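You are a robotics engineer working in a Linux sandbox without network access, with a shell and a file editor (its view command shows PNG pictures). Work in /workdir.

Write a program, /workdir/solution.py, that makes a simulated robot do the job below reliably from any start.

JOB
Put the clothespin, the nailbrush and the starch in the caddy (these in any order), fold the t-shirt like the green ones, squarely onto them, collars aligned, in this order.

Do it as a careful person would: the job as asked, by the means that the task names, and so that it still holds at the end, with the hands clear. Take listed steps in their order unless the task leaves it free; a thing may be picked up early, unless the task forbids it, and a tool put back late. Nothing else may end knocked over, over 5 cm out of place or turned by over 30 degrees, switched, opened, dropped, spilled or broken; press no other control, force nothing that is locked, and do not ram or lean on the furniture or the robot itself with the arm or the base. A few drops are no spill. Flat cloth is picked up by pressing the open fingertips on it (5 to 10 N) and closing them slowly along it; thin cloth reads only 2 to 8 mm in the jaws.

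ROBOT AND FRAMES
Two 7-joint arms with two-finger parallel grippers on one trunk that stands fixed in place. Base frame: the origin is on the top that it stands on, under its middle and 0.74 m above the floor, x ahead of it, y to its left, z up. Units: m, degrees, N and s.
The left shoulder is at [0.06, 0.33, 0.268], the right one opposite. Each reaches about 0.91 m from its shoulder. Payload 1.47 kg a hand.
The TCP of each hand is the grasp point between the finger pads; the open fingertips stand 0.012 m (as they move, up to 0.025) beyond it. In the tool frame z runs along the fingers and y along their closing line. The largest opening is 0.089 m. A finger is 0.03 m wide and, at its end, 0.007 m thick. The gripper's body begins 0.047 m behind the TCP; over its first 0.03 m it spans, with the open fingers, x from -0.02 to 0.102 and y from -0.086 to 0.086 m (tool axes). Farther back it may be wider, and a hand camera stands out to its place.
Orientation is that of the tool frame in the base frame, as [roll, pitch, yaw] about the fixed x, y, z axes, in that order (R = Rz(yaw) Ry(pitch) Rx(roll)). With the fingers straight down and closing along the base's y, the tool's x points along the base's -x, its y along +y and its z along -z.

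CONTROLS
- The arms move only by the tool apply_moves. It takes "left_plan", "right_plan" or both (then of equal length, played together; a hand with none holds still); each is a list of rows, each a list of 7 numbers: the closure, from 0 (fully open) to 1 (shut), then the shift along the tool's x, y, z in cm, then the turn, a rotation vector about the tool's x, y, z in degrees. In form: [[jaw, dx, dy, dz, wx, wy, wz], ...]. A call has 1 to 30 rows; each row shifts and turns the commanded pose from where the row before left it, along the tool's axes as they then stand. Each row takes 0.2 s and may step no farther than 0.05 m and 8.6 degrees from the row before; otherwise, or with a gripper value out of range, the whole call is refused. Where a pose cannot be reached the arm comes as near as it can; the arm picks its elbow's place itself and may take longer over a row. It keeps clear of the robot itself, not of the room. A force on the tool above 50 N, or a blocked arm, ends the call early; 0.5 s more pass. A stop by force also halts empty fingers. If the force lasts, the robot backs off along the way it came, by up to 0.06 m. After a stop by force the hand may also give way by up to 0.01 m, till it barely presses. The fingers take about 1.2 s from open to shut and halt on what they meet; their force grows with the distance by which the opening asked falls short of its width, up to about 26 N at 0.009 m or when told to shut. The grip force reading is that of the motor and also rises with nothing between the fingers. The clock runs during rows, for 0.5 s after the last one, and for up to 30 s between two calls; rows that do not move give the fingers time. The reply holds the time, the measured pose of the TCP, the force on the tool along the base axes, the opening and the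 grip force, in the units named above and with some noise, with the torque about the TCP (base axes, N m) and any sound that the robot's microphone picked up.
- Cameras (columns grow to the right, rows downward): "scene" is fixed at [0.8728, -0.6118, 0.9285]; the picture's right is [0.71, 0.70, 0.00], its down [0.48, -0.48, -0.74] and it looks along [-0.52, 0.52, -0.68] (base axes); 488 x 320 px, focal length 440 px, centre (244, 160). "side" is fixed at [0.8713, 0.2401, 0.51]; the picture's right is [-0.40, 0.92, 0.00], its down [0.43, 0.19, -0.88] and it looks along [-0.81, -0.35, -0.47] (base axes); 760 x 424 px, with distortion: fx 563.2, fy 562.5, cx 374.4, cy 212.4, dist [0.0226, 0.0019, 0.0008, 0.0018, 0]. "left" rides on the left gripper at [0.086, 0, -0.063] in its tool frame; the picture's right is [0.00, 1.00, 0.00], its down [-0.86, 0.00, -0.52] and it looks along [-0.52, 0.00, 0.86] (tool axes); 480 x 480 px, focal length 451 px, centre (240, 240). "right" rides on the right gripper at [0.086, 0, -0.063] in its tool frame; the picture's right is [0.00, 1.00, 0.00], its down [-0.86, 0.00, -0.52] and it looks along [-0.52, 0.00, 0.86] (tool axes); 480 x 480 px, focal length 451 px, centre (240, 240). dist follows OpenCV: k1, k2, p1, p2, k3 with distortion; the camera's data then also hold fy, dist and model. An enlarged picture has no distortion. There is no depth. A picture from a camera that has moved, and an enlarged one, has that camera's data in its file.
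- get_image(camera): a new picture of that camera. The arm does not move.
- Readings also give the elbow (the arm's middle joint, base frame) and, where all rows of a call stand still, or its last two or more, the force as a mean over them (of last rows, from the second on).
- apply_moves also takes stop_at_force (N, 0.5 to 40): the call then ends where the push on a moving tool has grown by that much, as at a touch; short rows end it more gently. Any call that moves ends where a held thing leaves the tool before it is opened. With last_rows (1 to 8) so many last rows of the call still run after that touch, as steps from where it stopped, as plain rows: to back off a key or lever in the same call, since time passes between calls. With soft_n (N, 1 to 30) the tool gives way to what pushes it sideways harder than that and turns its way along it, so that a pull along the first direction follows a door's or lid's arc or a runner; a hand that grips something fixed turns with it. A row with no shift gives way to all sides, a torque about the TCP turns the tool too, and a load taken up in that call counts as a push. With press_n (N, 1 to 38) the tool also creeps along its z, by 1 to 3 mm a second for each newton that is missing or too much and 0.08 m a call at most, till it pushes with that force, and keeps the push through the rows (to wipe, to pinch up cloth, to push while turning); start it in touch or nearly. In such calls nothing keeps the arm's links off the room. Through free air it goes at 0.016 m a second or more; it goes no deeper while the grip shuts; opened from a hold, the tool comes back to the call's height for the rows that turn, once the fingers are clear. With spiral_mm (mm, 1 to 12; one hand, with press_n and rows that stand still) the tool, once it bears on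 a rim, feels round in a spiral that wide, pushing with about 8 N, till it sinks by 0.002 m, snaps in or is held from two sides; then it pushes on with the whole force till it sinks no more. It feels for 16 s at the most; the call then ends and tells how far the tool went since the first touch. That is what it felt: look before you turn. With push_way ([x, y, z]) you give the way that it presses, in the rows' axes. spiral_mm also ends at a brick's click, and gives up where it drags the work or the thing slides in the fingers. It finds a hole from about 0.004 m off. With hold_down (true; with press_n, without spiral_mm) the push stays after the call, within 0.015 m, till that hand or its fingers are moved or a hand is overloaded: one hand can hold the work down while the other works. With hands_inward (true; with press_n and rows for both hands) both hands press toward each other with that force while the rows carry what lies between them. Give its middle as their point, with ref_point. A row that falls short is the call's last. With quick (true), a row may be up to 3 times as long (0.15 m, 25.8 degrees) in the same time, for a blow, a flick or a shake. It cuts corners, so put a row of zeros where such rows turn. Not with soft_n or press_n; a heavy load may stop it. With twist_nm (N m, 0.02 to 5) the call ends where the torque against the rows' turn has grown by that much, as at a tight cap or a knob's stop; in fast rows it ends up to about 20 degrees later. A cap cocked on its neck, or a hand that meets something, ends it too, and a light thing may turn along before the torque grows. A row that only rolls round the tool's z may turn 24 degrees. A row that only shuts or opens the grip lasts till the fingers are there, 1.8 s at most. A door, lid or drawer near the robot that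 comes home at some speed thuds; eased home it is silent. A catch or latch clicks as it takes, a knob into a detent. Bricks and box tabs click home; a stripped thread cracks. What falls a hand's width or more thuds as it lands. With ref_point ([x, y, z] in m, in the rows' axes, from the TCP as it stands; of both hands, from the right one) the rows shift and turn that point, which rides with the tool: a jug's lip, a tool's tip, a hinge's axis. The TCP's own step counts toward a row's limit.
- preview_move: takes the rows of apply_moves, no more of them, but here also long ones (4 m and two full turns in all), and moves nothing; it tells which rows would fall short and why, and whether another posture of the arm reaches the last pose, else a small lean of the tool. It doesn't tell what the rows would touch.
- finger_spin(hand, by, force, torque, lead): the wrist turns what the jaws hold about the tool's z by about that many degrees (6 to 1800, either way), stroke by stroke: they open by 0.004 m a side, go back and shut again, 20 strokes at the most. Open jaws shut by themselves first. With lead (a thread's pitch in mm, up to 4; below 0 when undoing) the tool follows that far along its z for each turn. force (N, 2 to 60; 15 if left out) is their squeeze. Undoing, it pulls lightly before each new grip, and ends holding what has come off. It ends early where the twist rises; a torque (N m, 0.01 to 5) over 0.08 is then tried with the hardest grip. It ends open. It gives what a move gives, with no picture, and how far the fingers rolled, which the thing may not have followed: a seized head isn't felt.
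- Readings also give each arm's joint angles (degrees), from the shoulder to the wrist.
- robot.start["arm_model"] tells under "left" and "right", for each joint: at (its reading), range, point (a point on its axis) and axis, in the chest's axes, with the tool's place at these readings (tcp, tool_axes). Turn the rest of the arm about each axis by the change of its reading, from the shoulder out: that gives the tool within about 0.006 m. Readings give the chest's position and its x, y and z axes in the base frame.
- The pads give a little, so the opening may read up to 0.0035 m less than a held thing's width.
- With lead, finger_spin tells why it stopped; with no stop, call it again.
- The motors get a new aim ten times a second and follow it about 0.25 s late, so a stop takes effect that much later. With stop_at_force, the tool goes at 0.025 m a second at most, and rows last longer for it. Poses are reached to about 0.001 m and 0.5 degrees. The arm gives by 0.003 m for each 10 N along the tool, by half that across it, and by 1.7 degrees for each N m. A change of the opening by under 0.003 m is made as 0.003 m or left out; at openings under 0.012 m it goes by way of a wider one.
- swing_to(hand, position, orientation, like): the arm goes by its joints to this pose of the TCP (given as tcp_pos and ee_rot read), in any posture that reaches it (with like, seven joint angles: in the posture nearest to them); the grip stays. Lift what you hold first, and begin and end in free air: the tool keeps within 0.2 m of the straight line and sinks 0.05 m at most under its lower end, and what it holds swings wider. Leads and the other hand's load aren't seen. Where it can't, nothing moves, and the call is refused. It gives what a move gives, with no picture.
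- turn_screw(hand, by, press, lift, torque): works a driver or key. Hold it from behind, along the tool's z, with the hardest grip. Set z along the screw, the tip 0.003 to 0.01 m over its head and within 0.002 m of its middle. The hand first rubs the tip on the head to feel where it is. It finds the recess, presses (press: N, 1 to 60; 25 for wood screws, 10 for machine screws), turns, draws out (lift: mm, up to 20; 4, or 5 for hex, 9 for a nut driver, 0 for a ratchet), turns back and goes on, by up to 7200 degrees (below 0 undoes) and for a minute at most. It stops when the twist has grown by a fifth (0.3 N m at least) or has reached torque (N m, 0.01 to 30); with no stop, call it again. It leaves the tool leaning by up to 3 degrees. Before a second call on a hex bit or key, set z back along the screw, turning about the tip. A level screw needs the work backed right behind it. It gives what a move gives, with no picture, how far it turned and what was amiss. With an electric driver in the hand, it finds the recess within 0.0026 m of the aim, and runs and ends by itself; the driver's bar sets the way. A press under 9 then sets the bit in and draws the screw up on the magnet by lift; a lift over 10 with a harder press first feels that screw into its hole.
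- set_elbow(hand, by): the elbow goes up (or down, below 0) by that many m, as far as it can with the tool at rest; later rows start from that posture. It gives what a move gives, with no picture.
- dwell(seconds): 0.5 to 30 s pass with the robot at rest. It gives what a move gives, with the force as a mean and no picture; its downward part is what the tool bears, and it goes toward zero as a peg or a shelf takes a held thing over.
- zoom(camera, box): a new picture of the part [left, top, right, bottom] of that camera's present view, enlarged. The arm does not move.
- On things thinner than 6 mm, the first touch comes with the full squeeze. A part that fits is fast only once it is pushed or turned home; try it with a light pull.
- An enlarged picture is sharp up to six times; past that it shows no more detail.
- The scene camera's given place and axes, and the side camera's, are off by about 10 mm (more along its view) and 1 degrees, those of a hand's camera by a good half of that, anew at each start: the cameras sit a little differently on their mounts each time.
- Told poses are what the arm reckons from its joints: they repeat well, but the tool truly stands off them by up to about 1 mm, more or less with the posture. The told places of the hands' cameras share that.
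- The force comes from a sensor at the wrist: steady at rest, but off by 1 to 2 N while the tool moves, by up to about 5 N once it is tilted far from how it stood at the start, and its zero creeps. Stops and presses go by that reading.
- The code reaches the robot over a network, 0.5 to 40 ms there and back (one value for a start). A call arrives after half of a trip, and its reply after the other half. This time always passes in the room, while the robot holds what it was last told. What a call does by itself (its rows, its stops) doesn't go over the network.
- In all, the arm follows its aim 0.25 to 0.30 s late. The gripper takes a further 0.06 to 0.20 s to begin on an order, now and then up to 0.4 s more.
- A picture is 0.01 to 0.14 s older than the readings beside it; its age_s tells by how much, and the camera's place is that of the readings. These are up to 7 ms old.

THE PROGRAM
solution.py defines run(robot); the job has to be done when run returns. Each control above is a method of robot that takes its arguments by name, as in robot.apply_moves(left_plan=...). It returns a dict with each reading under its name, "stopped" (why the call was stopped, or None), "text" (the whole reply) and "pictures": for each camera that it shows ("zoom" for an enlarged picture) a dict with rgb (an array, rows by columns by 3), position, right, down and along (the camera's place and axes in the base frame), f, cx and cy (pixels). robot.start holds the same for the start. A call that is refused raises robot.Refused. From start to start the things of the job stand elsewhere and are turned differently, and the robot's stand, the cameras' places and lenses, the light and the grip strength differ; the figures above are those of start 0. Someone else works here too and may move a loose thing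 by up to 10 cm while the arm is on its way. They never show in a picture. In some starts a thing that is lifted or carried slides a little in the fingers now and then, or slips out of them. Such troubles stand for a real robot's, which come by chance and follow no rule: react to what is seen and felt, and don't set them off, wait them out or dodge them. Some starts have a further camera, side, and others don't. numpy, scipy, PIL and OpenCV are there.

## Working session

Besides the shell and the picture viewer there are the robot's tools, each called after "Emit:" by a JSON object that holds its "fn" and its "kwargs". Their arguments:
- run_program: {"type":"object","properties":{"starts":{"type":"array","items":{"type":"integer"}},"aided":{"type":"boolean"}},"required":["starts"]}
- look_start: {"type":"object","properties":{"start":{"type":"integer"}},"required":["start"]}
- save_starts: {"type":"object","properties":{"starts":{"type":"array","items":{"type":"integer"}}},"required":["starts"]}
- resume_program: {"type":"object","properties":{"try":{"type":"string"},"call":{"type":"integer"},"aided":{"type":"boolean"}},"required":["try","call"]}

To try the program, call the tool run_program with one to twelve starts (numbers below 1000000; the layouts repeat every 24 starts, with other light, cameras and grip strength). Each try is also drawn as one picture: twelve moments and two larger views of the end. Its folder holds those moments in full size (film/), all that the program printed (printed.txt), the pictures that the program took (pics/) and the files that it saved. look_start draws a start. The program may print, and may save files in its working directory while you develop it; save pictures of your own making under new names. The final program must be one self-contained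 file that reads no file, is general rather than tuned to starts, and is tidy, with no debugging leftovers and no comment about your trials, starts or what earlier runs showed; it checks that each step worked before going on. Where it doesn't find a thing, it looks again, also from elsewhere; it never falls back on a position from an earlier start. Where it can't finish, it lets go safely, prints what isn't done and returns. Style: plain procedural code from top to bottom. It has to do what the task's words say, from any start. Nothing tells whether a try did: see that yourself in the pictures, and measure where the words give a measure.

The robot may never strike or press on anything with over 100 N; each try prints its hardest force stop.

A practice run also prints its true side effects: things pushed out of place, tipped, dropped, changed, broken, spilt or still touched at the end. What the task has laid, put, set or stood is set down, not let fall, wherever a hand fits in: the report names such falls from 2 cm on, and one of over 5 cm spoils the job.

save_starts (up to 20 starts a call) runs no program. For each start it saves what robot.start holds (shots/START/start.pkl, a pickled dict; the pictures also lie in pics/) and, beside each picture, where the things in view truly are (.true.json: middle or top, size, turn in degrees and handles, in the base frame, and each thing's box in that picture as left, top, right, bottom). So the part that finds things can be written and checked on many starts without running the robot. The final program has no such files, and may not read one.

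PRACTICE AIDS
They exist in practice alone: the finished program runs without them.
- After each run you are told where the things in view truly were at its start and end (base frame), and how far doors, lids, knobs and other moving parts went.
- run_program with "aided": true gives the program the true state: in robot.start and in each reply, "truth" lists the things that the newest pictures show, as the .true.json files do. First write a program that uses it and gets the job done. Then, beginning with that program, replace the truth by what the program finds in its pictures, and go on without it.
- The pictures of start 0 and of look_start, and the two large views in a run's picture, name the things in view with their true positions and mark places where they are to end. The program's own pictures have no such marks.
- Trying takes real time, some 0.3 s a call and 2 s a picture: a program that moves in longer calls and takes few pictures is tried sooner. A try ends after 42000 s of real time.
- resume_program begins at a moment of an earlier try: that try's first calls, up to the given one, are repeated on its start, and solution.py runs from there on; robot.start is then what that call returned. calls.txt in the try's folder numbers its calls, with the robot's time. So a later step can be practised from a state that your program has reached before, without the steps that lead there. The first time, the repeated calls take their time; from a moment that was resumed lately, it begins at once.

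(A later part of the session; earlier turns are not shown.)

```bash
cd /workdir; cat src/d_items.py src/e_shapes.py
```

```text
# ---------------------------------------------------------------- the three things and the caddy

# Each thing's place in the caddy (along and across it), the side of it that the jaws span,
# and how far from its middle it is taken.
SLOTS = {
    "nailbrush": ((-0.027, -0.026), 0.030, 0.015),
    "clothespin": ((-0.024, 0.028), 0.022, 0.015),
    "starch": ((0.045, 0.0), 0.066, 0.0),
}
LOOKOUTS = [(0.38, -0.15), (0.38, -0.45), (0.42, 0.05)]
PILE_LOOKOUTS = [(0.33, 0.3), (0.25, 0.58), (-0.05, 0.58)]


def look_from(point):
    travel(RIGHT, eye_pose(RIGHT, point, 0.58, 270))
    return look(RIGHT)


def search(name, near, tries):
    """Look for a thing from above, first from the lookout nearest to a point, and at each try from elsewhere."""
    for point in sorted(LOOKOUTS, key=lambda lookout: distance(lookout, near)):
        found = find_thing(look_from(point + min(0.06, 0.03 * tries) * direction(110 * tries)), name, slack=0.016)
        if found:
            return found
    return None


def slot_in(caddy, name):
    """The thing's place in the caddy and the hand's yaw there, with the camera away from the shoulder."""
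    outward = caddy["axis"] * np.sign(caddy["axis"] @ (caddy["middle"] - SHOULDER[RIGHT]))
    along, across = SLOTS[name][0]
    point = caddy["middle"] + along * outward + across * left_of(outward)
    return point, wound(RIGHT, point, angle_of(-outward))


def grip_pose(name, middle, yaw, z, opening, tilt):
    point = middle - SLOTS[name][2] * direction(yaw)
    return pose_at(RIGHT, point, z + 0.015 * np.sin(np.radians(tilt)), yaw, opening, tilt * direction(yaw))


def holds(name):
    return opening_of(RIGHT) > SLOTS[name][1] - 0.012


def nudge(name, middle):
    """Draw a thing that leaves no room for the fingers away from the caddy, with the fingertips on its top."""
    top = changed(pose_now(RIGHT), opening=0)
    top[:3] = *middle, SIZE[name][2] + TIP
    move({RIGHT: changed(pose_now(RIGHT), 0.04)}, {RIGHT: changed(top, 0.06)})
    move({RIGHT: changed(top, 0.01)})
    move({RIGHT: changed(top, -0.006)}, stop_at_force=3)
    move({RIGHT: changed(pose_now(RIGHT), shift=0.03 * unit(middle - state["caddy"]["middle"]))}, step=0.008, press_n=3)


def pick(name, thing, tilt):
    """Take the thing, looking at it again on the way down. True if it is in the hand."""
    span = SLOTS[name][1]
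    wide = span + 0.02
    for z in (0.16, 0.06, 0.06, 0.06):
        yaw = angle_of(thing["axis"]) + (90 if name == "starch" else 0)
        yaw += half_turns(RIGHT, [(thing["middle"], yaw)])
        aim = thing["middle"]
        move({RIGHT: pose_at(RIGHT, aim, z, yaw, wide)}, step=0.12)
        thing = find_thing(look(RIGHT), name, slack=0.028, near=aim)
        if thing is None:
            return False
        if z < 0.1 and distance(thing["middle"], aim) < 0.006:
            break
    yaw += (angle_of(thing["axis"]) + (90 if name == "starch" else 0) - yaw + 90) % 180 - 90
    log("pick", name, thing["middle"].round(4), round(angle_of(thing["axis"]), 1), truth(name))  # DEV
    low = grip_pose(name, thing["middle"], yaw, 0.003 if span < 0.05 else 0.0, wide, tilt)
    move({RIGHT: changed(low, 0.035)})
    if move({RIGHT: low}, stop_at_force=8):
        move({RIGHT: changed(low, opening=span - 0.005 if name == "starch" else 0)})
    else:
        nudge(name, thing["middle"])
    move({RIGHT: hover(RIGHT, pose_now(RIGHT), 0.1)})
    return state["opening"][RIGHT] < wide and holds(name)


def set_in(name, caddy, tilt):
    """Lower the held thing into the caddy until it stands, and let go. True if it was set down there."""
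    point, yaw = slot_in(caddy, name)
    shut = state["opening"][RIGHT]
    floor = 0.004 + (0.003 if SLOTS[name][1] < 0.05 else 0.0)
    for shift in ((0, 0), (0.01, 0), (-0.01, 0), (0, 0.01), (0, -0.01), None):
        aim = caddy["middle"] if shift is None else point + shift[0] * direction(yaw) + shift[1] * direction(yaw + 90)
        low = grip_pose(name, aim, yaw, floor - 0.001, shut, tilt)
        if tips_now(RIGHT)[2] > 0.08:
            move({RIGHT: hover(RIGHT, low, 0.1)})
        move({RIGHT: changed(low, 0.052)})
        if not holds(name):
            return False
        move({RIGHT: low}, stop_at_force=5)
        if pose_now(RIGHT)[2] < low[2] + 0.013 or shift is None:
            break
        move({RIGHT: changed(pose_now(RIGHT), 0.02)})
    here = changed(pose_now(RIGHT), opening=opening_of(RIGHT) + 0.008)
    move({RIGHT: here}, {RIGHT: here}, {RIGHT: changed(here, 0.045)}, {RIGHT: hover(RIGHT, here, 0.1)})
    return True


def look_at_caddy(near=None):
    """Find the caddy again, and name the things that do not show in it."""
    for point in (state["caddy"]["middle"] if near is None else near, *LOOKOUTS):
        view = look_from((max(point[0], 0.33), point[1]))
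        caddy = find_thing(view, "caddy")
        if caddy:
            state["caddy"] = caddy
            inside = {name: sum(area_of(patch) for patch in outlines(view, view["masks"][name], 0.025, 0.008)
                                if depth_in(footprint(caddy, "caddy"), patch.mean(0)) > 0.008) for name in SLOTS}
            log("inside", {name: round(inside[name] / SIZE[name][0] / SIZE[name][1], 2) for name in SLOTS})  # DEV
            return [name for name in SLOTS if inside[name] < 0.15 * SIZE[name][0] * SIZE[name][1]]
    raise NotDone("the caddy is not to be seen")


def fill_caddy():
    """Put the things in one by one, each until it shows in the caddy or is gone from the table."""
    missing = look_at_caddy()
    for name in SLOTS:
        set_down = False
        for tries in itertools.count():
            thing = name in missing and search(name, state["caddy"]["middle"] + (0.1, 0), tries)
            if name not in missing or set_down and not thing:
                break
            if tries == 6:
                raise NotDone(f"the {name} is not in the caddy")
            tilt = 15 if distance(state["caddy"]["middle"], SHOULDER[RIGHT]) < 0.24 else 0
            set_down = thing and pick(name, thing, tilt) and set_in(name, state["caddy"], tilt)
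            missing = look_at_caddy()


def slide_caddy(target):
    """Take the caddy by the rim of a wall and slide it over the table to the target."""
    for _ in range(4):
        caddy = state["caddy"]
        shift = target - caddy["middle"]
        if np.linalg.norm(shift) < 0.012:
            return
        walls = [(caddy["middle"] + side * (size / 2 - 0.002) * axis, axis) for side in (1, -1)
                 for size, axis in zip(SIZE["caddy"], (caddy["axis"], left_of(caddy["axis"])))]
        point, across = max(walls, key=lambda wall: min(distance(wall[0] + k * shift, SHOULDER[RIGHT]) for k in (0, 1)))
        yaw = angle_of(across) + 90
        yaw += half_turns(RIGHT, [(point, yaw), (point + shift, yaw)])
        low = pinch_pose(RIGHT, point, 0.033, yaw, 0.03)
        travel(RIGHT, hover(RIGHT, low, 0.1))
        move({RIGHT: changed(low, 0.02)})
        if move({RIGHT: low}, stop_at_force=5):
            move({RIGHT: changed(low, opening=0)})
            move({RIGHT: changed(low, 0.001, 0, shift)}, step=0.015)
        here = changed(pose_now(RIGHT), opening=0.024)
        move({RIGHT: here}, {RIGHT: changed(here, 0.02)}, {RIGHT: hover(RIGHT, here, 0.1)})
        look_at_caddy(target)
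        log("slid", target.round(3), state["caddy"]["middle"].round(3), truth("caddy"))  # DEV
    raise NotDone("the caddy does not slide to its place")


def look_at_pile(points):
    """Find the pile from above one of the points, and its frame from right above it."""
    for point in points:
        pile = find_thing(look_down(LEFT, point, 0.5), "pile", slack=0.035)
        if pile and distance(pile["middle"], point) > 0.04:
            pile = find_thing(look_down(LEFT, pile["middle"], 0.5), "pile", slack=0.035)
        if pile:
            state["pile"] = dict(pile, frame=folded_frame(pile["outline"]))
            log("pile", state["pile"]["frame"].round(3), pile["middle"].round(3), round(pile["misfit"], 3), truth("folded green t-shirt"))  # DEV
            return
    raise NotDone("the pile is not to be seen")


def survey():
    """Look over the table with both hand cameras, calibrate them, and find the caddy and the pile."""
    move({LEFT: eye_pose(LEFT, (0.38, 0.55), 0.58, 90), RIGHT: eye_pose(RIGHT, (0.38, -0.15), 0.58, 270)}, step=0.12)
    views = [look(LEFT), look(RIGHT)]
    move({LEFT: eye_pose(LEFT, (0.36, 0.15), 0.6, 90), RIGHT: eye_pose(RIGHT, (0.38, -0.45), 0.58, 270)}, step=0.12)
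    views += [look(LEFT), look(RIGHT)]
    heaps = [outline for outline in (shirt_outline(view, 0.02) for view in views) if outline is not None]
    heap = max(heaps, key=area_of).mean(0) if heaps else (0, 0)
    spots = {LEFT: np.array([max(heap[0], 0.33), max(heap[1], 0.1)]), RIGHT: np.array([0.38, min(heap[1] - 0.3, -0.2)])}
    for yaw in (90, 180, 270):
        move({hand: pose_at(hand, spot - 0.08 * direction(yaw), 0.26, wound(hand, spot, yaw), MAX_OPENING)
              for hand, spot in spots.items()}, step=0.12)
        views += [look(LEFT), look(RIGHT)]
    calibrate(views)
    state["table"] = table_outline(views[:4])
    caddies, piles = ([found for found in (find_thing(view, name, 0.035) for view in views[:4]) if found]
                      for name in ("caddy", "pile"))
    state["caddy"] = min(caddies, key=lambda found: found["misfit"], default=dict(middle=np.array(LOOKOUTS[0])))
    look_at_pile([pile["middle"] for pile in piles] + PILE_LOOKOUTS)
    park(LEFT)


# ---------------------------------------------------------------- shapes of the shirt and the pile
# A frame is [x, y, angle]. A shirt's frame stands on the middle of its near end and points to the collar.

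def mirrored(half):
    half = np.array(half)
    return np.vstack([half * (1, -1), half[::-1]])


FLAT = mirrored([(0, 0.156), (0.24, 0.161), (0.228, 0.2), (0.312, 0.253), (0.379, 0.135), (0.412, 0.066),
                 (0.425, 0.053), (0.414, 0.01)])
FOLDED = mirrored([(0, 0.084), (0.198, 0.092), (0.208, 0.06), (0.218, 0.05), (0.208, 0.01)])


def axes_of(frame):
    return np.array([direction(frame[2]), direction(frame[2] + 90)])


def placed(frame, points):
    return frame[:2] + np.asarray(points) @ axes_of(frame)


def in_frame(frame, points):
    return (points - frame[:2]) @ axes_of(frame).T


def evenly(outline, step):
    """The outline, anticlockwise, as points at equal steps."""
    if cv2.contourArea(np.float32(outline), True) < 0:
        outline = outline[::-1]
    ring = np.vstack([outline, outline[:1]])
    gone = np.append(0, np.cumsum(np.linalg.norm(np.diff(ring, axis=0), axis=1)))
    return np.column_stack([np.interp(np.arange(0, gone[-1], step), gone, ring[:, k]) for k in (0, 1)])


def gaps_to(polygon, points):
    """Distances of the points from the polygon's edge."""
    edges = np.roll(polygon, -1, 0) - polygon
    offsets = points[:, None] - polygon
    share = np.clip((offsets * edges).sum(2) / ((edges ** 2).sum(1) + 1e-12), 0, 1)
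    return np.linalg.norm(offsets - share[..., None] * edges, axis=2).min(1)


def depths_in(convex, points):
    """How deep the points lie in an anticlockwise convex polygon, below zero outside."""
    inward = np.array([left_of(unit(edge)) for edge in np.roll(convex, -1, 0) - convex])
    return (points @ inward.T - (convex * inward).sum(1)).min(1)


def fit_frame(outline, shape, guess):
    """The frame near the guess in which the shape matches the outline, and the mean gap that is left."""
    points, frame = evenly(outline, 0.006), np.array(guess, float)
    for softness in (0.02, 0.004):
        frame = least_squares(lambda f: gaps_to(shape, in_frame(f, points)), frame, loss="cauchy",
                              f_scale=softness, x_scale=(0.01, 0.01, 3)).x
    return frame, gaps_to(shape, in_frame(frame, points)).mean()


def folded_frame(outline):
    """The frame of a folded shirt, told by the collar's two tips."""
    middle, axis = box_along(outline, tightest_axis(outline))[0], angle_of(tightest_axis(outline))
    guesses = [(*(middle - 0.109 * direction(turn)), turn) for turn in axis + np.arange(0, 360, 90)]
    return np.array(min(guesses, key=lambda guess: fit_frame(outline, FOLDED, guess)[1]))


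def covered_share(outline, frame, along, across):
    """How much of a rectangle in the frame lies within the outline."""
    spots = placed(frame, list(itertools.product(np.linspace(*along, 14), np.linspace(*across, 14))))
    return np.mean([depth_in(outline, spot) > 0 for spot in spots])


def last_inside(outline, point, way):
    """Where the line from a point within the outline leaves it."""
    while depth_in(outline, point) > 0:
        point = point + 0.001 * way
    return point


def neck_of(outline, frame):
    """The point midway between the collar's two tips, or None where they do not stand out."""
    local = in_frame(frame, evenly(outline, 0.001))
    acrosses = np.arange(-0.12, 0.1201, 0.002)
    reach = np.array([local[np.abs(local[:, 1] - across) < 0.004, 0].max(initial=-1) for across in acrosses])
    reach = np.maximum(reach, reach.max() - 0.04)
    rises = sum(np.roll(reach, 25 * side) - (np.roll(reach, 13 * side) + np.roll(reach, 35 * side)) / 2 for side in (1, -1))
    rises = np.where(np.abs(acrosses) < 0.051, gaussian_filter1d(rises, 1.5), 0)
    k = rises.argmax()
    return placed(frame, ((reach[k - 25] + reach[k + 25]) / 2, acrosses[k])) if rises[k] > 0.011 else None


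def toward(frame, neck):
    """The frame turned so that it points at the neck."""
    return frame if neck is None else np.append(frame[:2], angle_of(neck - frame[:2]))


def on_near_end(outline, frame):
    """The frame moved to the middle of the outline's near end."""
    inside = placed(frame, (in_frame(frame, outline)[:, 0].min() + 0.05, 0))
    ahead, left = axes_of(frame)
    middle = (last_inside(outline, inside, left) + last_inside(outline, inside, -left)) / 2
    ends = [last_inside(outline, middle + across * left, -ahead) for across in (-0.055, -0.03, 0.03, 0.055)]
    return np.append(np.mean(ends, axis=0), frame[2])


def inward_at(outline, tip):
    """The direction from a corner into the cloth, and the share of a small disc round it that is cloth."""
    disc = [radius * direction(turn) for radius in (0.012, 0.019, 0.025) for turn in range(0, 360, 6)]
    cloth = [step for step in disc if depth_in(outline, tip + step) > 0]
    return unit(np.sum(cloth, axis=0) if cloth else outline.mean(0) - tip), len(cloth) / len(disc)


def stitch_scores(view, points):
    """For points of an outline, a millimetre apart, how dark a line of stitches runs 12 mm inside it."""
    ahead = np.roll(points, -12, 0) - np.roll(points, 12, 0)
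    inward = ahead[:, ::-1] * (-1, 1) / np.linalg.norm(ahead, axis=1)[:, None]
    band = points + np.arange(0, 0.02, 0.001)[:, None, None] * inward
    place, axes = camera(view)
    rays = (np.dstack([band, np.full(band.shape[:2], 0.004)]) - place) @ axes
    pixels = np.float32(rays[..., :2] / rays[..., 2:] * view["f"] + (view["cx"] - 0.5, view["cy"] - 0.5))
    light = cv2.remap(np.log(np.float32(view["rgb"][..., 1]) + 5), pixels, None, cv2.INTER_CUBIC)
    light = uniform_filter1d(light, 50, axis=1, mode="wrap")
    return np.max([np.minimum(light[k - 5:k - 3].mean(0), light[k + 4:k + 6].mean(0)) - light[k - 1:k + 2].mean(0)
                   for k in range(9, 14)], axis=0)


def stitched_edges(view, outline):
    """The outline's runs without a sharp turn, anticlockwise, as (start, end, length, stitch score)."""
    points = evenly(gaussian_filter1d(outline, 1.5, axis=0, mode="wrap"), 0.001)
    scores, edges = stitch_scores(view, points), []
    corners = cv2.approxPolyDP(np.float32(points * 1000), 4, True)[:, 0] / 1000
    corners = sorted(np.linalg.norm(points - corner, axis=1).argmin() for corner in corners)
    for first, last in itertools.permutations(corners, 2):
        run = np.arange(first, last + len(points) * (last < first) + 1) % len(points)
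        if 70 < len(run) < 335 and len(run) < 1150 * distance(points[first], points[last]):
            slopes = np.unwrap(angle_of((points[run[20:]] - points[run[:-20]]).T), period=360)
            if np.abs(slopes[20:] - slopes[:-20]).max() < 28 and np.ptp(slopes) < 50:
                edges.append((points[first], points[last], len(run) / 1000, np.median(scores[run][20:-20])))
    return edges


def find_hem(view, outline):
    """The two ends of the hem where it is a part of the outline, or None."""
    hems = [(a, b) for a, b, length, score in stitched_edges(view, outline)
            if length > 0.25 and score > (0.018 if 0.295 < length < 0.325 else 0.03)]
    return max(hems, key=lambda ends: distance(*ends), default=None)


def hull_of(outline):
    return evenly(cv2.convexHull(np.float32(outline))[:, 0], 0.002)


def corners_of(outline):
    return cv2.convexHull(cv2.approxPolyDP(np.float32(outline * 1000), 4, True))[:, 0] / 1000


def free_corners(view, outline):
    """The outline's corners, first those that are sharp, end a cuff and lie near the right arm."""
    cuff_ends = [end for *ends, length, score in stitched_edges(view, outline)
                 if length < 0.103 and 0.035 < score < 0.115 for end in ends]
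    return sorted(corners_of(outline), key=lambda corner: (
        inward_at(outline, corner)[1] + 0.25 * distance(corner, SHOULDER[RIGHT])
        - 0.15 * any(distance(corner, end) < 0.012 for end in cuff_ends)))


def outermost(outline, frame, angle):
    """The corner that sticks out most in this direction of the frame."""
    return max(corners_of(outline), key=lambda corner: (
        corner @ direction(frame[2] + angle) - 0.15 * inward_at(outline, corner)[1]))


def shows_print(view):
    return bool([found for found in outlines(view, view["masks"]["teal"], 0.004)
                 if area_of(found) > 0.002 and depth_in(shirt_outline(view), found.mean(0)) > 0])


# ---------------------------------------------------------------- room to work in

def table_outline(views):
    patches = [outlines(view, cv2.erode(view["masks"]["table"], np.ones((5, 5))), 0.0) for view in views]
    points = np.vstack([patch for found in patches for patch in found if area_of(patch) > 0.02])
    return cv2.approxPolyDP(cv2.convexHull(np.float32(points * 1000)), 3, True)[:, 0] / 1000


def footprint(thing, name):
    corners = np.array([(1, 1), (-1, 1), (-1, -1), (1, -1)]) * SIZE[name][:2] / 2
    return placed(np.append(thing["middle"], angle_of(thing["axis"])), corners)


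def robot_footprints():
    ring = np.array([direction(turn) for turn in range(0, 360, 20)])
    return [MAST + 0.05 * ring, *(base + 0.065 * ring for base in SHOULDER.values())]


def plan_room():
    """Where the spread shirt lies best, and the shift of the caddy that makes room for it."""
    table, bases = state["table"], np.array([SHOULDER[LEFT], SHOULDER[RIGHT]])
    fixed = [footprint(state["pile"], "pile"), *robot_footprints()]
    rim, caddy_rim = evenly(FLAT, 0.02), evenly(footprint(state["caddy"], "caddy"), 0.03)
    swept_area = np.vstack([rim, rim + (0.06, 0), *(rim[::3] * (1, share) for share in (0.2, 0.45, 0.7))])

    def faults(plan):
        caddy = footprint(state["caddy"], "caddy") + plan[3:]
        cloth, swept = placed(plan, rim), placed(plan, swept_area)
        hem = placed(plan, [(0.012, across) for across in (0.14, 0.06, -0.06, -0.14)])
        cuffs = placed(plan, [(0.3, 0.25), (0.3, -0.25)])
        return np.maximum(0, np.concatenate([
            depths_in(caddy, swept) + 0.03,
            0.1 * (depths_in(caddy, swept) + 0.075),
            *(depths_in(obstacle, swept) + 0.02 for obstacle in fixed),
            *(3 * (depths_in(obstacle, caddy_rim + plan[3:]) + 0.025) for obstacle in fixed),
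            3 * (0.015 - depths_in(table, caddy)),
            0.5 * (0.015 - depths_in(table, cloth)),
            3 * (0.03 - depths_in(table, np.vstack([hem, cuffs]))),
            4 * (0.13 - np.linalg.norm(hem - MAST, axis=1)),
            0.1 * (0.17 - np.linalg.norm(hem - MAST, axis=1)),
            2 * (0.16 - np.linalg.norm(hem[[0, -1]] - bases, axis=1)),
            [0.007 * abs(plan[2]), 0.15 * abs(plan[1]), 0.015 * np.linalg.norm(plan[3:])]]))

    fits = [least_squares(faults, (0.13, 0.01, 1, *shift), x_scale=(0.01, 0.01, 3, 0.01, 0.01), max_nfev=40)
            for shift in ((0, -0.01), (-0.05, -0.12), (0, -0.25))]
    plan = min(fits, key=lambda fit: fit.cost).x
    return plan[:3], plan[3:]
```

```bash
cd /workdir; cat src/f_cloth.py
```

```text
# ---------------------------------------------------------------- handling cloth

JAWS = 0.034  # the opening for a pinch


def holding(hand):
    return state["opening"][hand] == 0 and opening_of(hand) > 0.0005


def clear_of_things(point):
    """True where the fingers have room beside the caddy, the pile and the robot."""
    obstacles = [footprint(state["caddy"], "caddy"), footprint(state["pile"], "pile"), *robot_footprints()]
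    return all(depth_in(obstacle, point) < -0.03 for obstacle in obstacles)


def with_room(point, way):
    """The first point from this one on, along the way, at which the fingers have room."""
    return next(filter(clear_of_things, (point + step * way for step in np.arange(0, 0.07, 0.004))), point)


def pinch(poses, force=6, leader=None):
    """Come down on the cloth from above, press the open fingertips on it and close them."""
    tips = [pose[:3] + TIP * fingers_of(pose) for pose in poses.values()]
    if not all(tip[2] > 0.045 or clear_of_things(tip) for tip in tips):
        raise NotDone("there is no room for the fingers")
    for hand in HANDS:
        if not holding(hand) and (hand not in poses or leader not in (hand, None)):
            park(hand)
    for hand in sorted(HANDS, key=lambda hand: hand != leader):
        if hand in poses:
            travel(hand, hover(hand, poses[hand], 0.025 if hand == leader else 0.11))
    carry(poses)
    plans = {hand + "_plan": [[1 - pose[6] / MAX_OPENING] + [0] * 6] * 2 + [[1] + [0] * 6] for hand, pose in poses.items()}
    state["readings"] = state["robot"].apply_moves(**plans, press_n=force)
    state["opening"].update({hand: 0 for hand in poses})
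    report(state["readings"], list(poses), 3)  # DEV
    if not all(map(holding, poses)):
        release(poses)
        raise NotDone("a pinch missed the cloth")


def release(hands, shift=(0, 0)):
    """Open the fingers a little and draw them back out of the cloth."""
    if not hands:
        return
    opened = {hand: changed(pose_now(hand), opening=max(0.026, opening_of(hand) + 0.018)) for hand in hands}
    back = {hand: changed(pose, 0.03, shift=shift - 0.03 * fingers_of(pose)[:2])
            for hand, pose in opened.items()}
    move(opened, back, {hand: hover(hand, pose, 0.08) for hand, pose in back.items()})


def put_down():
    """Lower what cloth the hands hold onto the working place, and let go."""
    hands = [hand for hand in HANDS if holding(hand)]
    for hand in HANDS:
        if hand not in hands:
            move({hand: changed(pose_now(hand), 0.06, max(0.026, state["opening"][hand]))})
            park(hand)
    if hands and max(tips_now(hand)[2] for hand in hands) > 0.04:
        for along, across, z in ((0.3, 0.04, 0.45), (0.2, -0.1 if len(hands) == 1 else 0.02, 0.06)):
            shift = placed(state["work"], (along, across)) - np.mean([tips_now(hand)[:2] for hand in hands], axis=0)
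            move({hand: pose_at(hand, tips_now(hand)[:2] + shift, z, pose_now(hand)[3], 0, pose_now(hand)[4:6])
                  for hand in hands})
    release(hands)


def fetch_shirt(outline):
    """Bring the shirt to the working place with the left hand, from the pile or from wherever it lies."""
    spots = [(corner + outline.mean(0)) / 2 for corner in evenly(outline, 0.02)]
    point = max(spots, key=lambda spot: depth_in(outline, spot))
    z = 0.016 + PILE_TOP * (depth_in(footprint(state["pile"], "pile"), point) > -0.03)
    with contextlib.suppress(NotDone):
        pinch({LEFT: pinch_pose(LEFT, point, z, wound(LEFT, point, 240), 0.05)})
        carry({LEFT: pose_at(LEFT, point, 0.45, pose_now(LEFT)[3], 0)}, step=0.07)
    put_down()


def lean_apart(span):
    """The lean that keeps the cameras of two hands from touching when they face each other."""
    return np.clip(300 * (0.265 - span), 0, 27)


def abreast(frame, along, z, span, lean=0):
    """Poses of both shut hands side by side across a frame, their cameras turned inward."""
    return {hand: pose_at(hand, placed(frame, (along, side * span / 2)), z, frame[2] + 180 - 90 * side, 0,
                          (lean, -side * lean_apart(span)) @ axes_of(frame))
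            for hand, side in zip(HANDS, (1, -1))}


def tension():
    pull = np.subtract(state["readings"]["right_ft_force"], state["readings"]["left_ft_force"])
    return pull @ unit(tips_now(LEFT) - tips_now(RIGHT)) / 2


def stretch(frame, along, z, span, most):
    """Part the hands until the cloth between them is taut. Gives the span at which it just is."""
    slack = tension()
    while span < most:
        span = min(span + 0.03, most)
        carry(abreast(frame, along, z, span))
        if tension() > slack + 0.9:
            return span - 0.015
    return span


def overview():
    """A view from high above the working place, and the shirt's outline in it."""
    work = state["work"]
    if tips_now(LEFT)[0] > tips_now(RIGHT)[0] + 0.1:
        travel(LEFT, changed(pose_now(LEFT), shift=(0, max(0, 0.25 - tips_now(LEFT)[1]))))
    park(RIGHT)
    for point in placed(work, [(0.225, 0.035), (0.225, 0.3), (0.225, -0.1)]):
        travel(LEFT, eye_pose(LEFT, point, 0.66, work[2] + 90))
        view = look(LEFT)
        outline = shirt_outline(view)
        if outline is not None and distance(outline.mean(0), point) > 0.205:  # a part may be out of the picture
            view = look_down(LEFT, outline.mean(0), 0.6)
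            outline = shirt_outline(view)
        t = truth(); log("truth", t and (t["own_corners"], t["neck"], t["lies_open"], t["top_z"]))  # DEV
        if outline is not None:
            return view, outline
    raise NotDone("the t-shirt is not to be seen")


# ---------------------------------------------------------------- spreading the shirt

# The directions in which the left and the right hand's corners stick out. The hold by a side leaves
# the hem pointing at the robot, where the hands can swap its ends and so turn the shirt over.
CORNERS = {"far and right": (0, -135), "left and far": (135, 0), "sleeves": (55, -55), "side": (70, 135)}
# The hold that follows one which has not bared the hem.
NEXT_HOLD = {None: "ends", "ends": "far and right", "far and right": "left and far", "left and far": "far and right",
             "hem": "sleeves", "sleeves": "far and right", "side": "far and right"}


def trailing_cuff(view, low, way):
    """Where to pinch the end of a hanging shirt that trails on the table: the cuff lies on the print's side."""
    outline, across = shirt_outline(view), -left_of(way)
    if outline is None or ((outline - low) @ way).max() < 0.03:
        raise NotDone("no end of the shirt trails on the table")
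    tail, bias = evenly(outline, 0.002), 0.6
    marks = [patch for colour in ("teal", "sun") for patch in outlines(view, view["masks"][colour], 0.004)
             if depth_in(outline, patch.mean(0)) > -0.005]
    if marks:
        mark = np.average([patch.mean(0) for patch in marks], axis=0, weights=list(map(area_of, marks)))
        sides = (tail - mark)[np.abs((tail - mark) @ way) < 0.006] @ across
        bias = -1.3 if sides.min() + sides.max() > 0.02 else bias
    bias = V.pop("bias", bias)  # DEV
    tail = tail[(tail - low) @ way > 0.8 * min(0.1, ((tail - low) @ way).max())]
    tip = tail[np.argmax(tail @ (way + bias * across))]
    if V.pop("deep", False): tip = tail.mean(0) - 0.012 * way + 0.015 * across  # DEV
    t = truth(); log("tail", tip.round(3), bias, t and t["own_corners"])  # DEV
    return tip + 0.016 * inward_at(outline, tip)[0]


def lay_between_hands(lift, span):
    """Lift the shirt with both hands, stretch it and draw it onto the table toward the robot."""
    work = state["work"]
    carry(*lift, abreast(work, 0.39, 0.38, span), step=0.08)
    span = stretch(work, 0.39, 0.38, span, 0.5)
    log("span", span)  # DEV
    carry(*(abreast(work, along, z, min(span, most)) for along, z, most in
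            ((0.33, 0.29, 0.5), (0.19, 0.17, 0.37), (0.08, 0.07, 0.32), (0.035, 0.016, 0.28))))
    release(HANDS)


def lay_by_ends(outline, corner):
    """Hang the shirt by a corner and take its other end too. If these are the cuffs, that bares the hem."""
    work, inward = state["work"], inward_at(outline, corner)[0]
    point = corner + 0.016 * inward
    pinch({RIGHT: pinch_pose(RIGHT, point, 0.01, wound(RIGHT, point, angle_of(-inward)), JAWS)})
    top, middle, low = placed(work, [(0.26, 0.13), (0.255, 0.05), (0.245, -0.13)])
    way, yaw = unit(top - low), work[2] + 270
    carry({RIGHT: changed(pose_now(RIGHT), 0.15)}, {RIGHT: pose_at(RIGHT, top, 0.54, yaw, 0)}, step=0.1)
    carry({RIGHT: pose_at(RIGHT, middle, 0.43, yaw, 0)},
          {RIGHT: pose_at(RIGHT, low, 0.24, yaw, 0, 15 * way), LEFT: eye_pose(LEFT, top - 0.04 * way, 0.5, work[2] + 90)})
    point = trailing_cuff(look(LEFT), low, way)
    short = max(0, 0.17 - distance(point, low))
    carry({RIGHT: pose_at(RIGHT, low - short * way, 0.24 - short, yaw, 0, 25 * way)})
    pinch({LEFT: pinch_pose(LEFT, point, 0.008, angle_of(point - low + 0.1 * way), JAWS)})
    lay_between_hands([{LEFT: changed(pose_now(LEFT), 0.12, shift=0.04 * way)}], 0.31)


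def pinch_both(left, right, z):
    """Pinch at two points. Gives the frame across which the hands then stand, and their span."""
    span, ahead = distance(left, right), state["work"][2]
    taken = np.append((left + right) / 2, (angle_of(left - right) + 90 - ahead) % 360 - 180 + ahead)
    if span < 0.17 or abs(taken[2] - ahead) > 116:
        raise NotDone("the hands would be in each other's way")
    leader = None if abs(taken[2] - ahead) < 40 else LEFT if taken[2] > ahead else RIGHT  # the near hand ducks first
    pinch({LEFT: pinch_pose(LEFT, left, z, taken[2] + 90, JAWS, -lean_apart(span)),
           RIGHT: pinch_pose(RIGHT, right, z, taken[2] + 270, JAWS, -lean_apart(span))}, leader=leader)
    return taken, span


def lay_by_corners(outline, angles):
    """Take two corners where they lie. Unless they are opposite ones of the shirt, that bares the hem."""
    corners = [outermost(outline, state["work"], angle) for angle in angles]
    ways = [inward_at(outline, corner)[0] for corner in corners]
    taken, span = pinch_both(*(with_room(corner + 0.016 * way, way) for corner, way in zip(corners, ways)), 0.01)
    hung, span = np.append(placed(state["work"], (0.39, 0)), state["work"][2]), min(span, 0.31)
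    lay_between_hands([abreast(taken + (hung - taken) * share, 0, z, span)
                       for share, z in ((0, 0.1), (0.3, 0.28), (0.65, 0.42), (1, 0.46))], span)


def lay_by_hem(outline, hem):
    """Hang the shirt by the hem's corners and draw it onto the table toward the robot, the collar trailing."""
    work, along = state["work"], unit(hem[1] - hem[0])
    ends = []
    for end, inward in zip(hem, (along, -along)):
        covered = distance(*hem) < 0.285 and inward_at(outline, end)[1] > 0.41
        edge = last_inside(outline, end + (0.045 if covered else 0.018) * inward + 0.02 * left_of(along), -left_of(along))
        ends.append(with_room(edge + 0.012 * left_of(along), inward))
    right, left = sorted(ends, key=lambda point: in_frame(work, point) @ (0.45, 1))
    taken, span = pinch_both(left, right, 0.006)
    hung = np.append(placed(work, (0.555, 0)), work[2])
    carry(*(abreast(taken + (hung - taken) * share, 0, z, span)
            for share, z in ((0, 0.08), (0.25, 0.24), (0.6, 0.4), (1, 0.46))), step=0.07)
    if span < 0.262:
        span = stretch(hung, 0, 0.46, span, 0.278)
    carry(*(abreast(work, along, z, span, lean) for along, z, lean in
            ((0.505, 0.37, 0), (0.338, 0.22, 0), (0.15, 0.08, 5), (0.06, 0.03, 10), (0.02, 0.014, 10))))
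    release(HANDS, -0.012 * direction(work[2]))


def flat_frame(outline):
    """The shirt's frame if its body lies spread out at the working place, else None, and whether all of it does."""
    frame, gap = fit_frame(outline, FLAT, state["work"])
    body = covered_share(outline, frame, (0.035, 0.35), (-0.135, 0.135))
    collar = covered_share(outline, frame, (0.35, 0.39), (-0.07, 0.07))
    shoulders = min(covered_share(outline, frame, (0.28, 0.345), (0.11 * side, 0.165 * side)) for side in (1, -1))
    log("flat", frame.round(3), "work", state["work"].round(3), "gap", round(gap, 4), "body", round(body, 2), "collar", round(collar, 2), "shoulders", round(shoulders, 2), neck_of(outline, frame))  # DEV
    if distance(frame, state["work"]) > 0.06 or abs(frame[2] - state["work"][2]) > 15 or body < 0.92 or collar < 0.7:
        return None, False
    neck = neck_of(outline, frame)
    return toward(on_near_end(outline, frame), neck), neck is not None and body > 0.97 and shoulders > 0.85


def corner_to_hang_by(view, outline, mishaps):
    """A corner that the right hand can take, another one after repeated mishaps, or None."""
    corners = [corner for corner in free_corners(view, outline)
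               if clear_of_things(corner) and distance(corner, SHOULDER[RIGHT]) < 0.71]
    return corners[mishaps // 2 % len(corners)] if corners else None


def hem_to_lay_by(view, outline, frame):
    """The ends of the hem as its stitches show them, or else as the spread body does, or None."""
    hem = find_hem(view, outline)
    if hem is None and frame is not None:
        return [last_inside(outline, placed(frame, (0.06, 0.13 * side)), direction(frame[2] + 180 - 25 * side))
                for side in (1, -1)]
    return hem


def spread_shirt():
    """Lay the shirt out flat and face down at the working place. Gives its frame and outline."""
    holds, mishaps = [None], 0
    while True:
        tag(f"o{len(holds) - 1}")  # DEV
        view, outline = overview()
        frame, all_out = flat_frame(outline)
        face_up = frame is not None and shows_print(view)
        face_up = face_up or all_out and V.pop("flip", False)  # DEV
        if all_out and not face_up:
            return frame, outline
        if state["holds left"] == 0:
            raise NotDone("the t-shirt does not come to lie flat")
        if time.time() - state["t0"] > V["limit"]: raise SystemExit  # DEV
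        state["holds left"] -= 1
        hem = hem_to_lay_by(view, outline, frame)
        if face_up and mishaps < 2:
            hold = "side"
        elif hem and holds[-2:] != ["hem", "hem"] and mishaps < 2:
            hold = "hem"
        else:
            hold = "ends" if mishaps else NEXT_HOLD[holds[-1]]
        tag(f"{hold.replace(' and ', '')}{len(holds) - 1}")  # DEV
        try:
            if hold == "hem":
                lay_by_hem(outline, hem)
            elif hold in CORNERS:
                lay_by_corners(outline, CORNERS[hold])
            elif (corner := corner_to_hang_by(view, outline, mishaps)) is not None:
                lay_by_ends(outline, corner)
            else:
                fetch_shirt(outline)
                hold = None
            mishaps = 0
        except NotDone:
            mishaps += 1
            put_down()
        holds.append(hold)


# ---------------------------------------------------------------- folding

def fold_over(poses, landings, end_height, turns=(0, 0)):
    """Pinch the cloth with the hands in these poses and carry it on arcs to their landing points."""
    with contextlib.suppress(NotDone):
        pinch(poses)
        legs = [{} for _ in range(7)]
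        for hand, turn in zip(poses, turns):
            point, pose = tips_now(hand)[:2], pose_now(hand)
            way, radius = unit(landings[hand] - point), distance(point, landings[hand]) / 2
            for leg, share in zip(legs, np.linspace(0, 1, 8)[1:]):
                z = 0.008 + (end_height - 0.008) * share + 0.72 * radius * np.sin(np.pi * share)
                leg[hand] = pose_at(hand, point + radius * (1 - np.cos(np.pi * share)) * way, z, pose[3] + turn * share,
                                    0, pose[4:6] - share * (25 + pose[4:6] @ way) * way)
        carry(*legs)
    release([hand for hand in poses if state["opening"][hand] == 0])


def fold_side(outline, frame, side):
    """Fold a side of the face-down shirt in, farther at the hem, whose flap will give. Gives the new outline."""
    far, near = HANDS[::side]
    outward = side * axes_of(frame)[1]
    for _ in range(4):
        local = in_frame(frame, outline) * (1, side)
        sleeve = outline[np.argmax(local[:, 1] - (local[:, 0] < 0.22))]
        hem = last_inside(outline, placed(frame, (0.05, 0)), outward)
        crease = 0.098 - 0.003 * side - np.clip(0.17 * (0.245 - (sleeve - frame[:2]) @ outward), 0, 0.009)
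        log("side", side, "hem", in_frame(frame, hem).round(3), "sleeve", in_frame(frame, sleeve).round(3), "crease", round(crease, 3))  # DEV
        poses, landings = {}, {}
        for hand, point, line, lead in ((near, hem - 0.014 * outward, 0.082, 0.01), (far, sleeve - 0.017 * outward, crease, 0)):
            if (point - frame[:2]) @ outward > 0.103:
                point = with_room(point, -outward)
                poses[hand] = pinch_pose(hand, point, 0.006, frame[2] + 180, JAWS)
                landings[hand] = point - 2 * ((point - frame[:2]) @ outward - line) * outward + lead * direction(frame[2])
        if not poses:
            return outline
        fold_over(poses, landings, 0.016)
        outline = overview()[1]
        if covered_share(outline, frame, (0.04, 0.36), (-0.055, 0.055)) < 0.95:
            raise NotDone("the t-shirt has slipped out of shape")
        local = in_frame(toward(frame, neck_of(outline, frame)), evenly(outline, 0.002))  # DEV
        bins = [local[np.abs(local[:, 0] - s) < 0.02, 1] for s in np.arange(0.03, 0.4, 0.04)]  # DEV
        log("strip", toward(frame, neck_of(outline, frame)).round(3), "s", local[:, 0].min().round(3), local[:, 0].max().round(3), [(int(b.min() * 1000), int(b.max() * 1000)) for b in bins if len(b)])  # DEV
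    raise NotDone("a side of the t-shirt does not stay folded in")


def fold_across(outline, frame):
    """Fold the hem's end of the strip over toward the collar. Gives the outline that it then has."""
    for _ in range(3):
        local, poses, landings = in_frame(frame, outline), {}, {}
        for hand, side in zip(HANDS, (1, -1)):
            inward = direction(-45 * side)
            point = local[np.argmin(local @ inward)] + 0.019 * inward
            poses[hand] = pinch_pose(hand, placed(frame, point), 0.008, frame[2] + 180 + 52 * side, JAWS, 15)
            landings[hand] = placed(frame, (2 * (local[:, 0].max() - 0.243) - point[0], point[1]))
            log("corner", point.round(3))  # DEV
        fold_over(poses, landings, 0.022, (35, -35))
        outline = hull_of(shirt_outline(overview()[0], 0.01))
        _, length, width = box_along(outline, direction(frame[2]))
        log("bundle", round(length, 3), round(width, 3), round(area_of(outline) / length / width, 3))  # DEV
        if length < 0.38:
            break
    if not (0.19 < length < 0.245 and 0.157 < width < 0.21 and area_of(outline) > 0.82 * length * width):
        raise NotDone("the folded t-shirt is not of the pile's size")
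    return outline


def fold_shirt():
    """Spread and fold the shirt at the working place. Gives its frame, on the spine, and its outline."""
    frame, outline = spread_shirt()
    for side in (1, -1):
        tag(f"side{(3 - side) // 2}")  # DEV
        outline = fold_side(outline, frame, side)
        neck = neck_of(outline, frame)
        if neck is None:
            raise NotDone("the collar does not show")
        frame = toward(frame, neck)
    tag("cross")  # DEV
    frame = toward(on_near_end(outline, frame), neck)
    outline = fold_across(outline, frame)
    return toward(on_near_end(outline, frame), neck), outline
```

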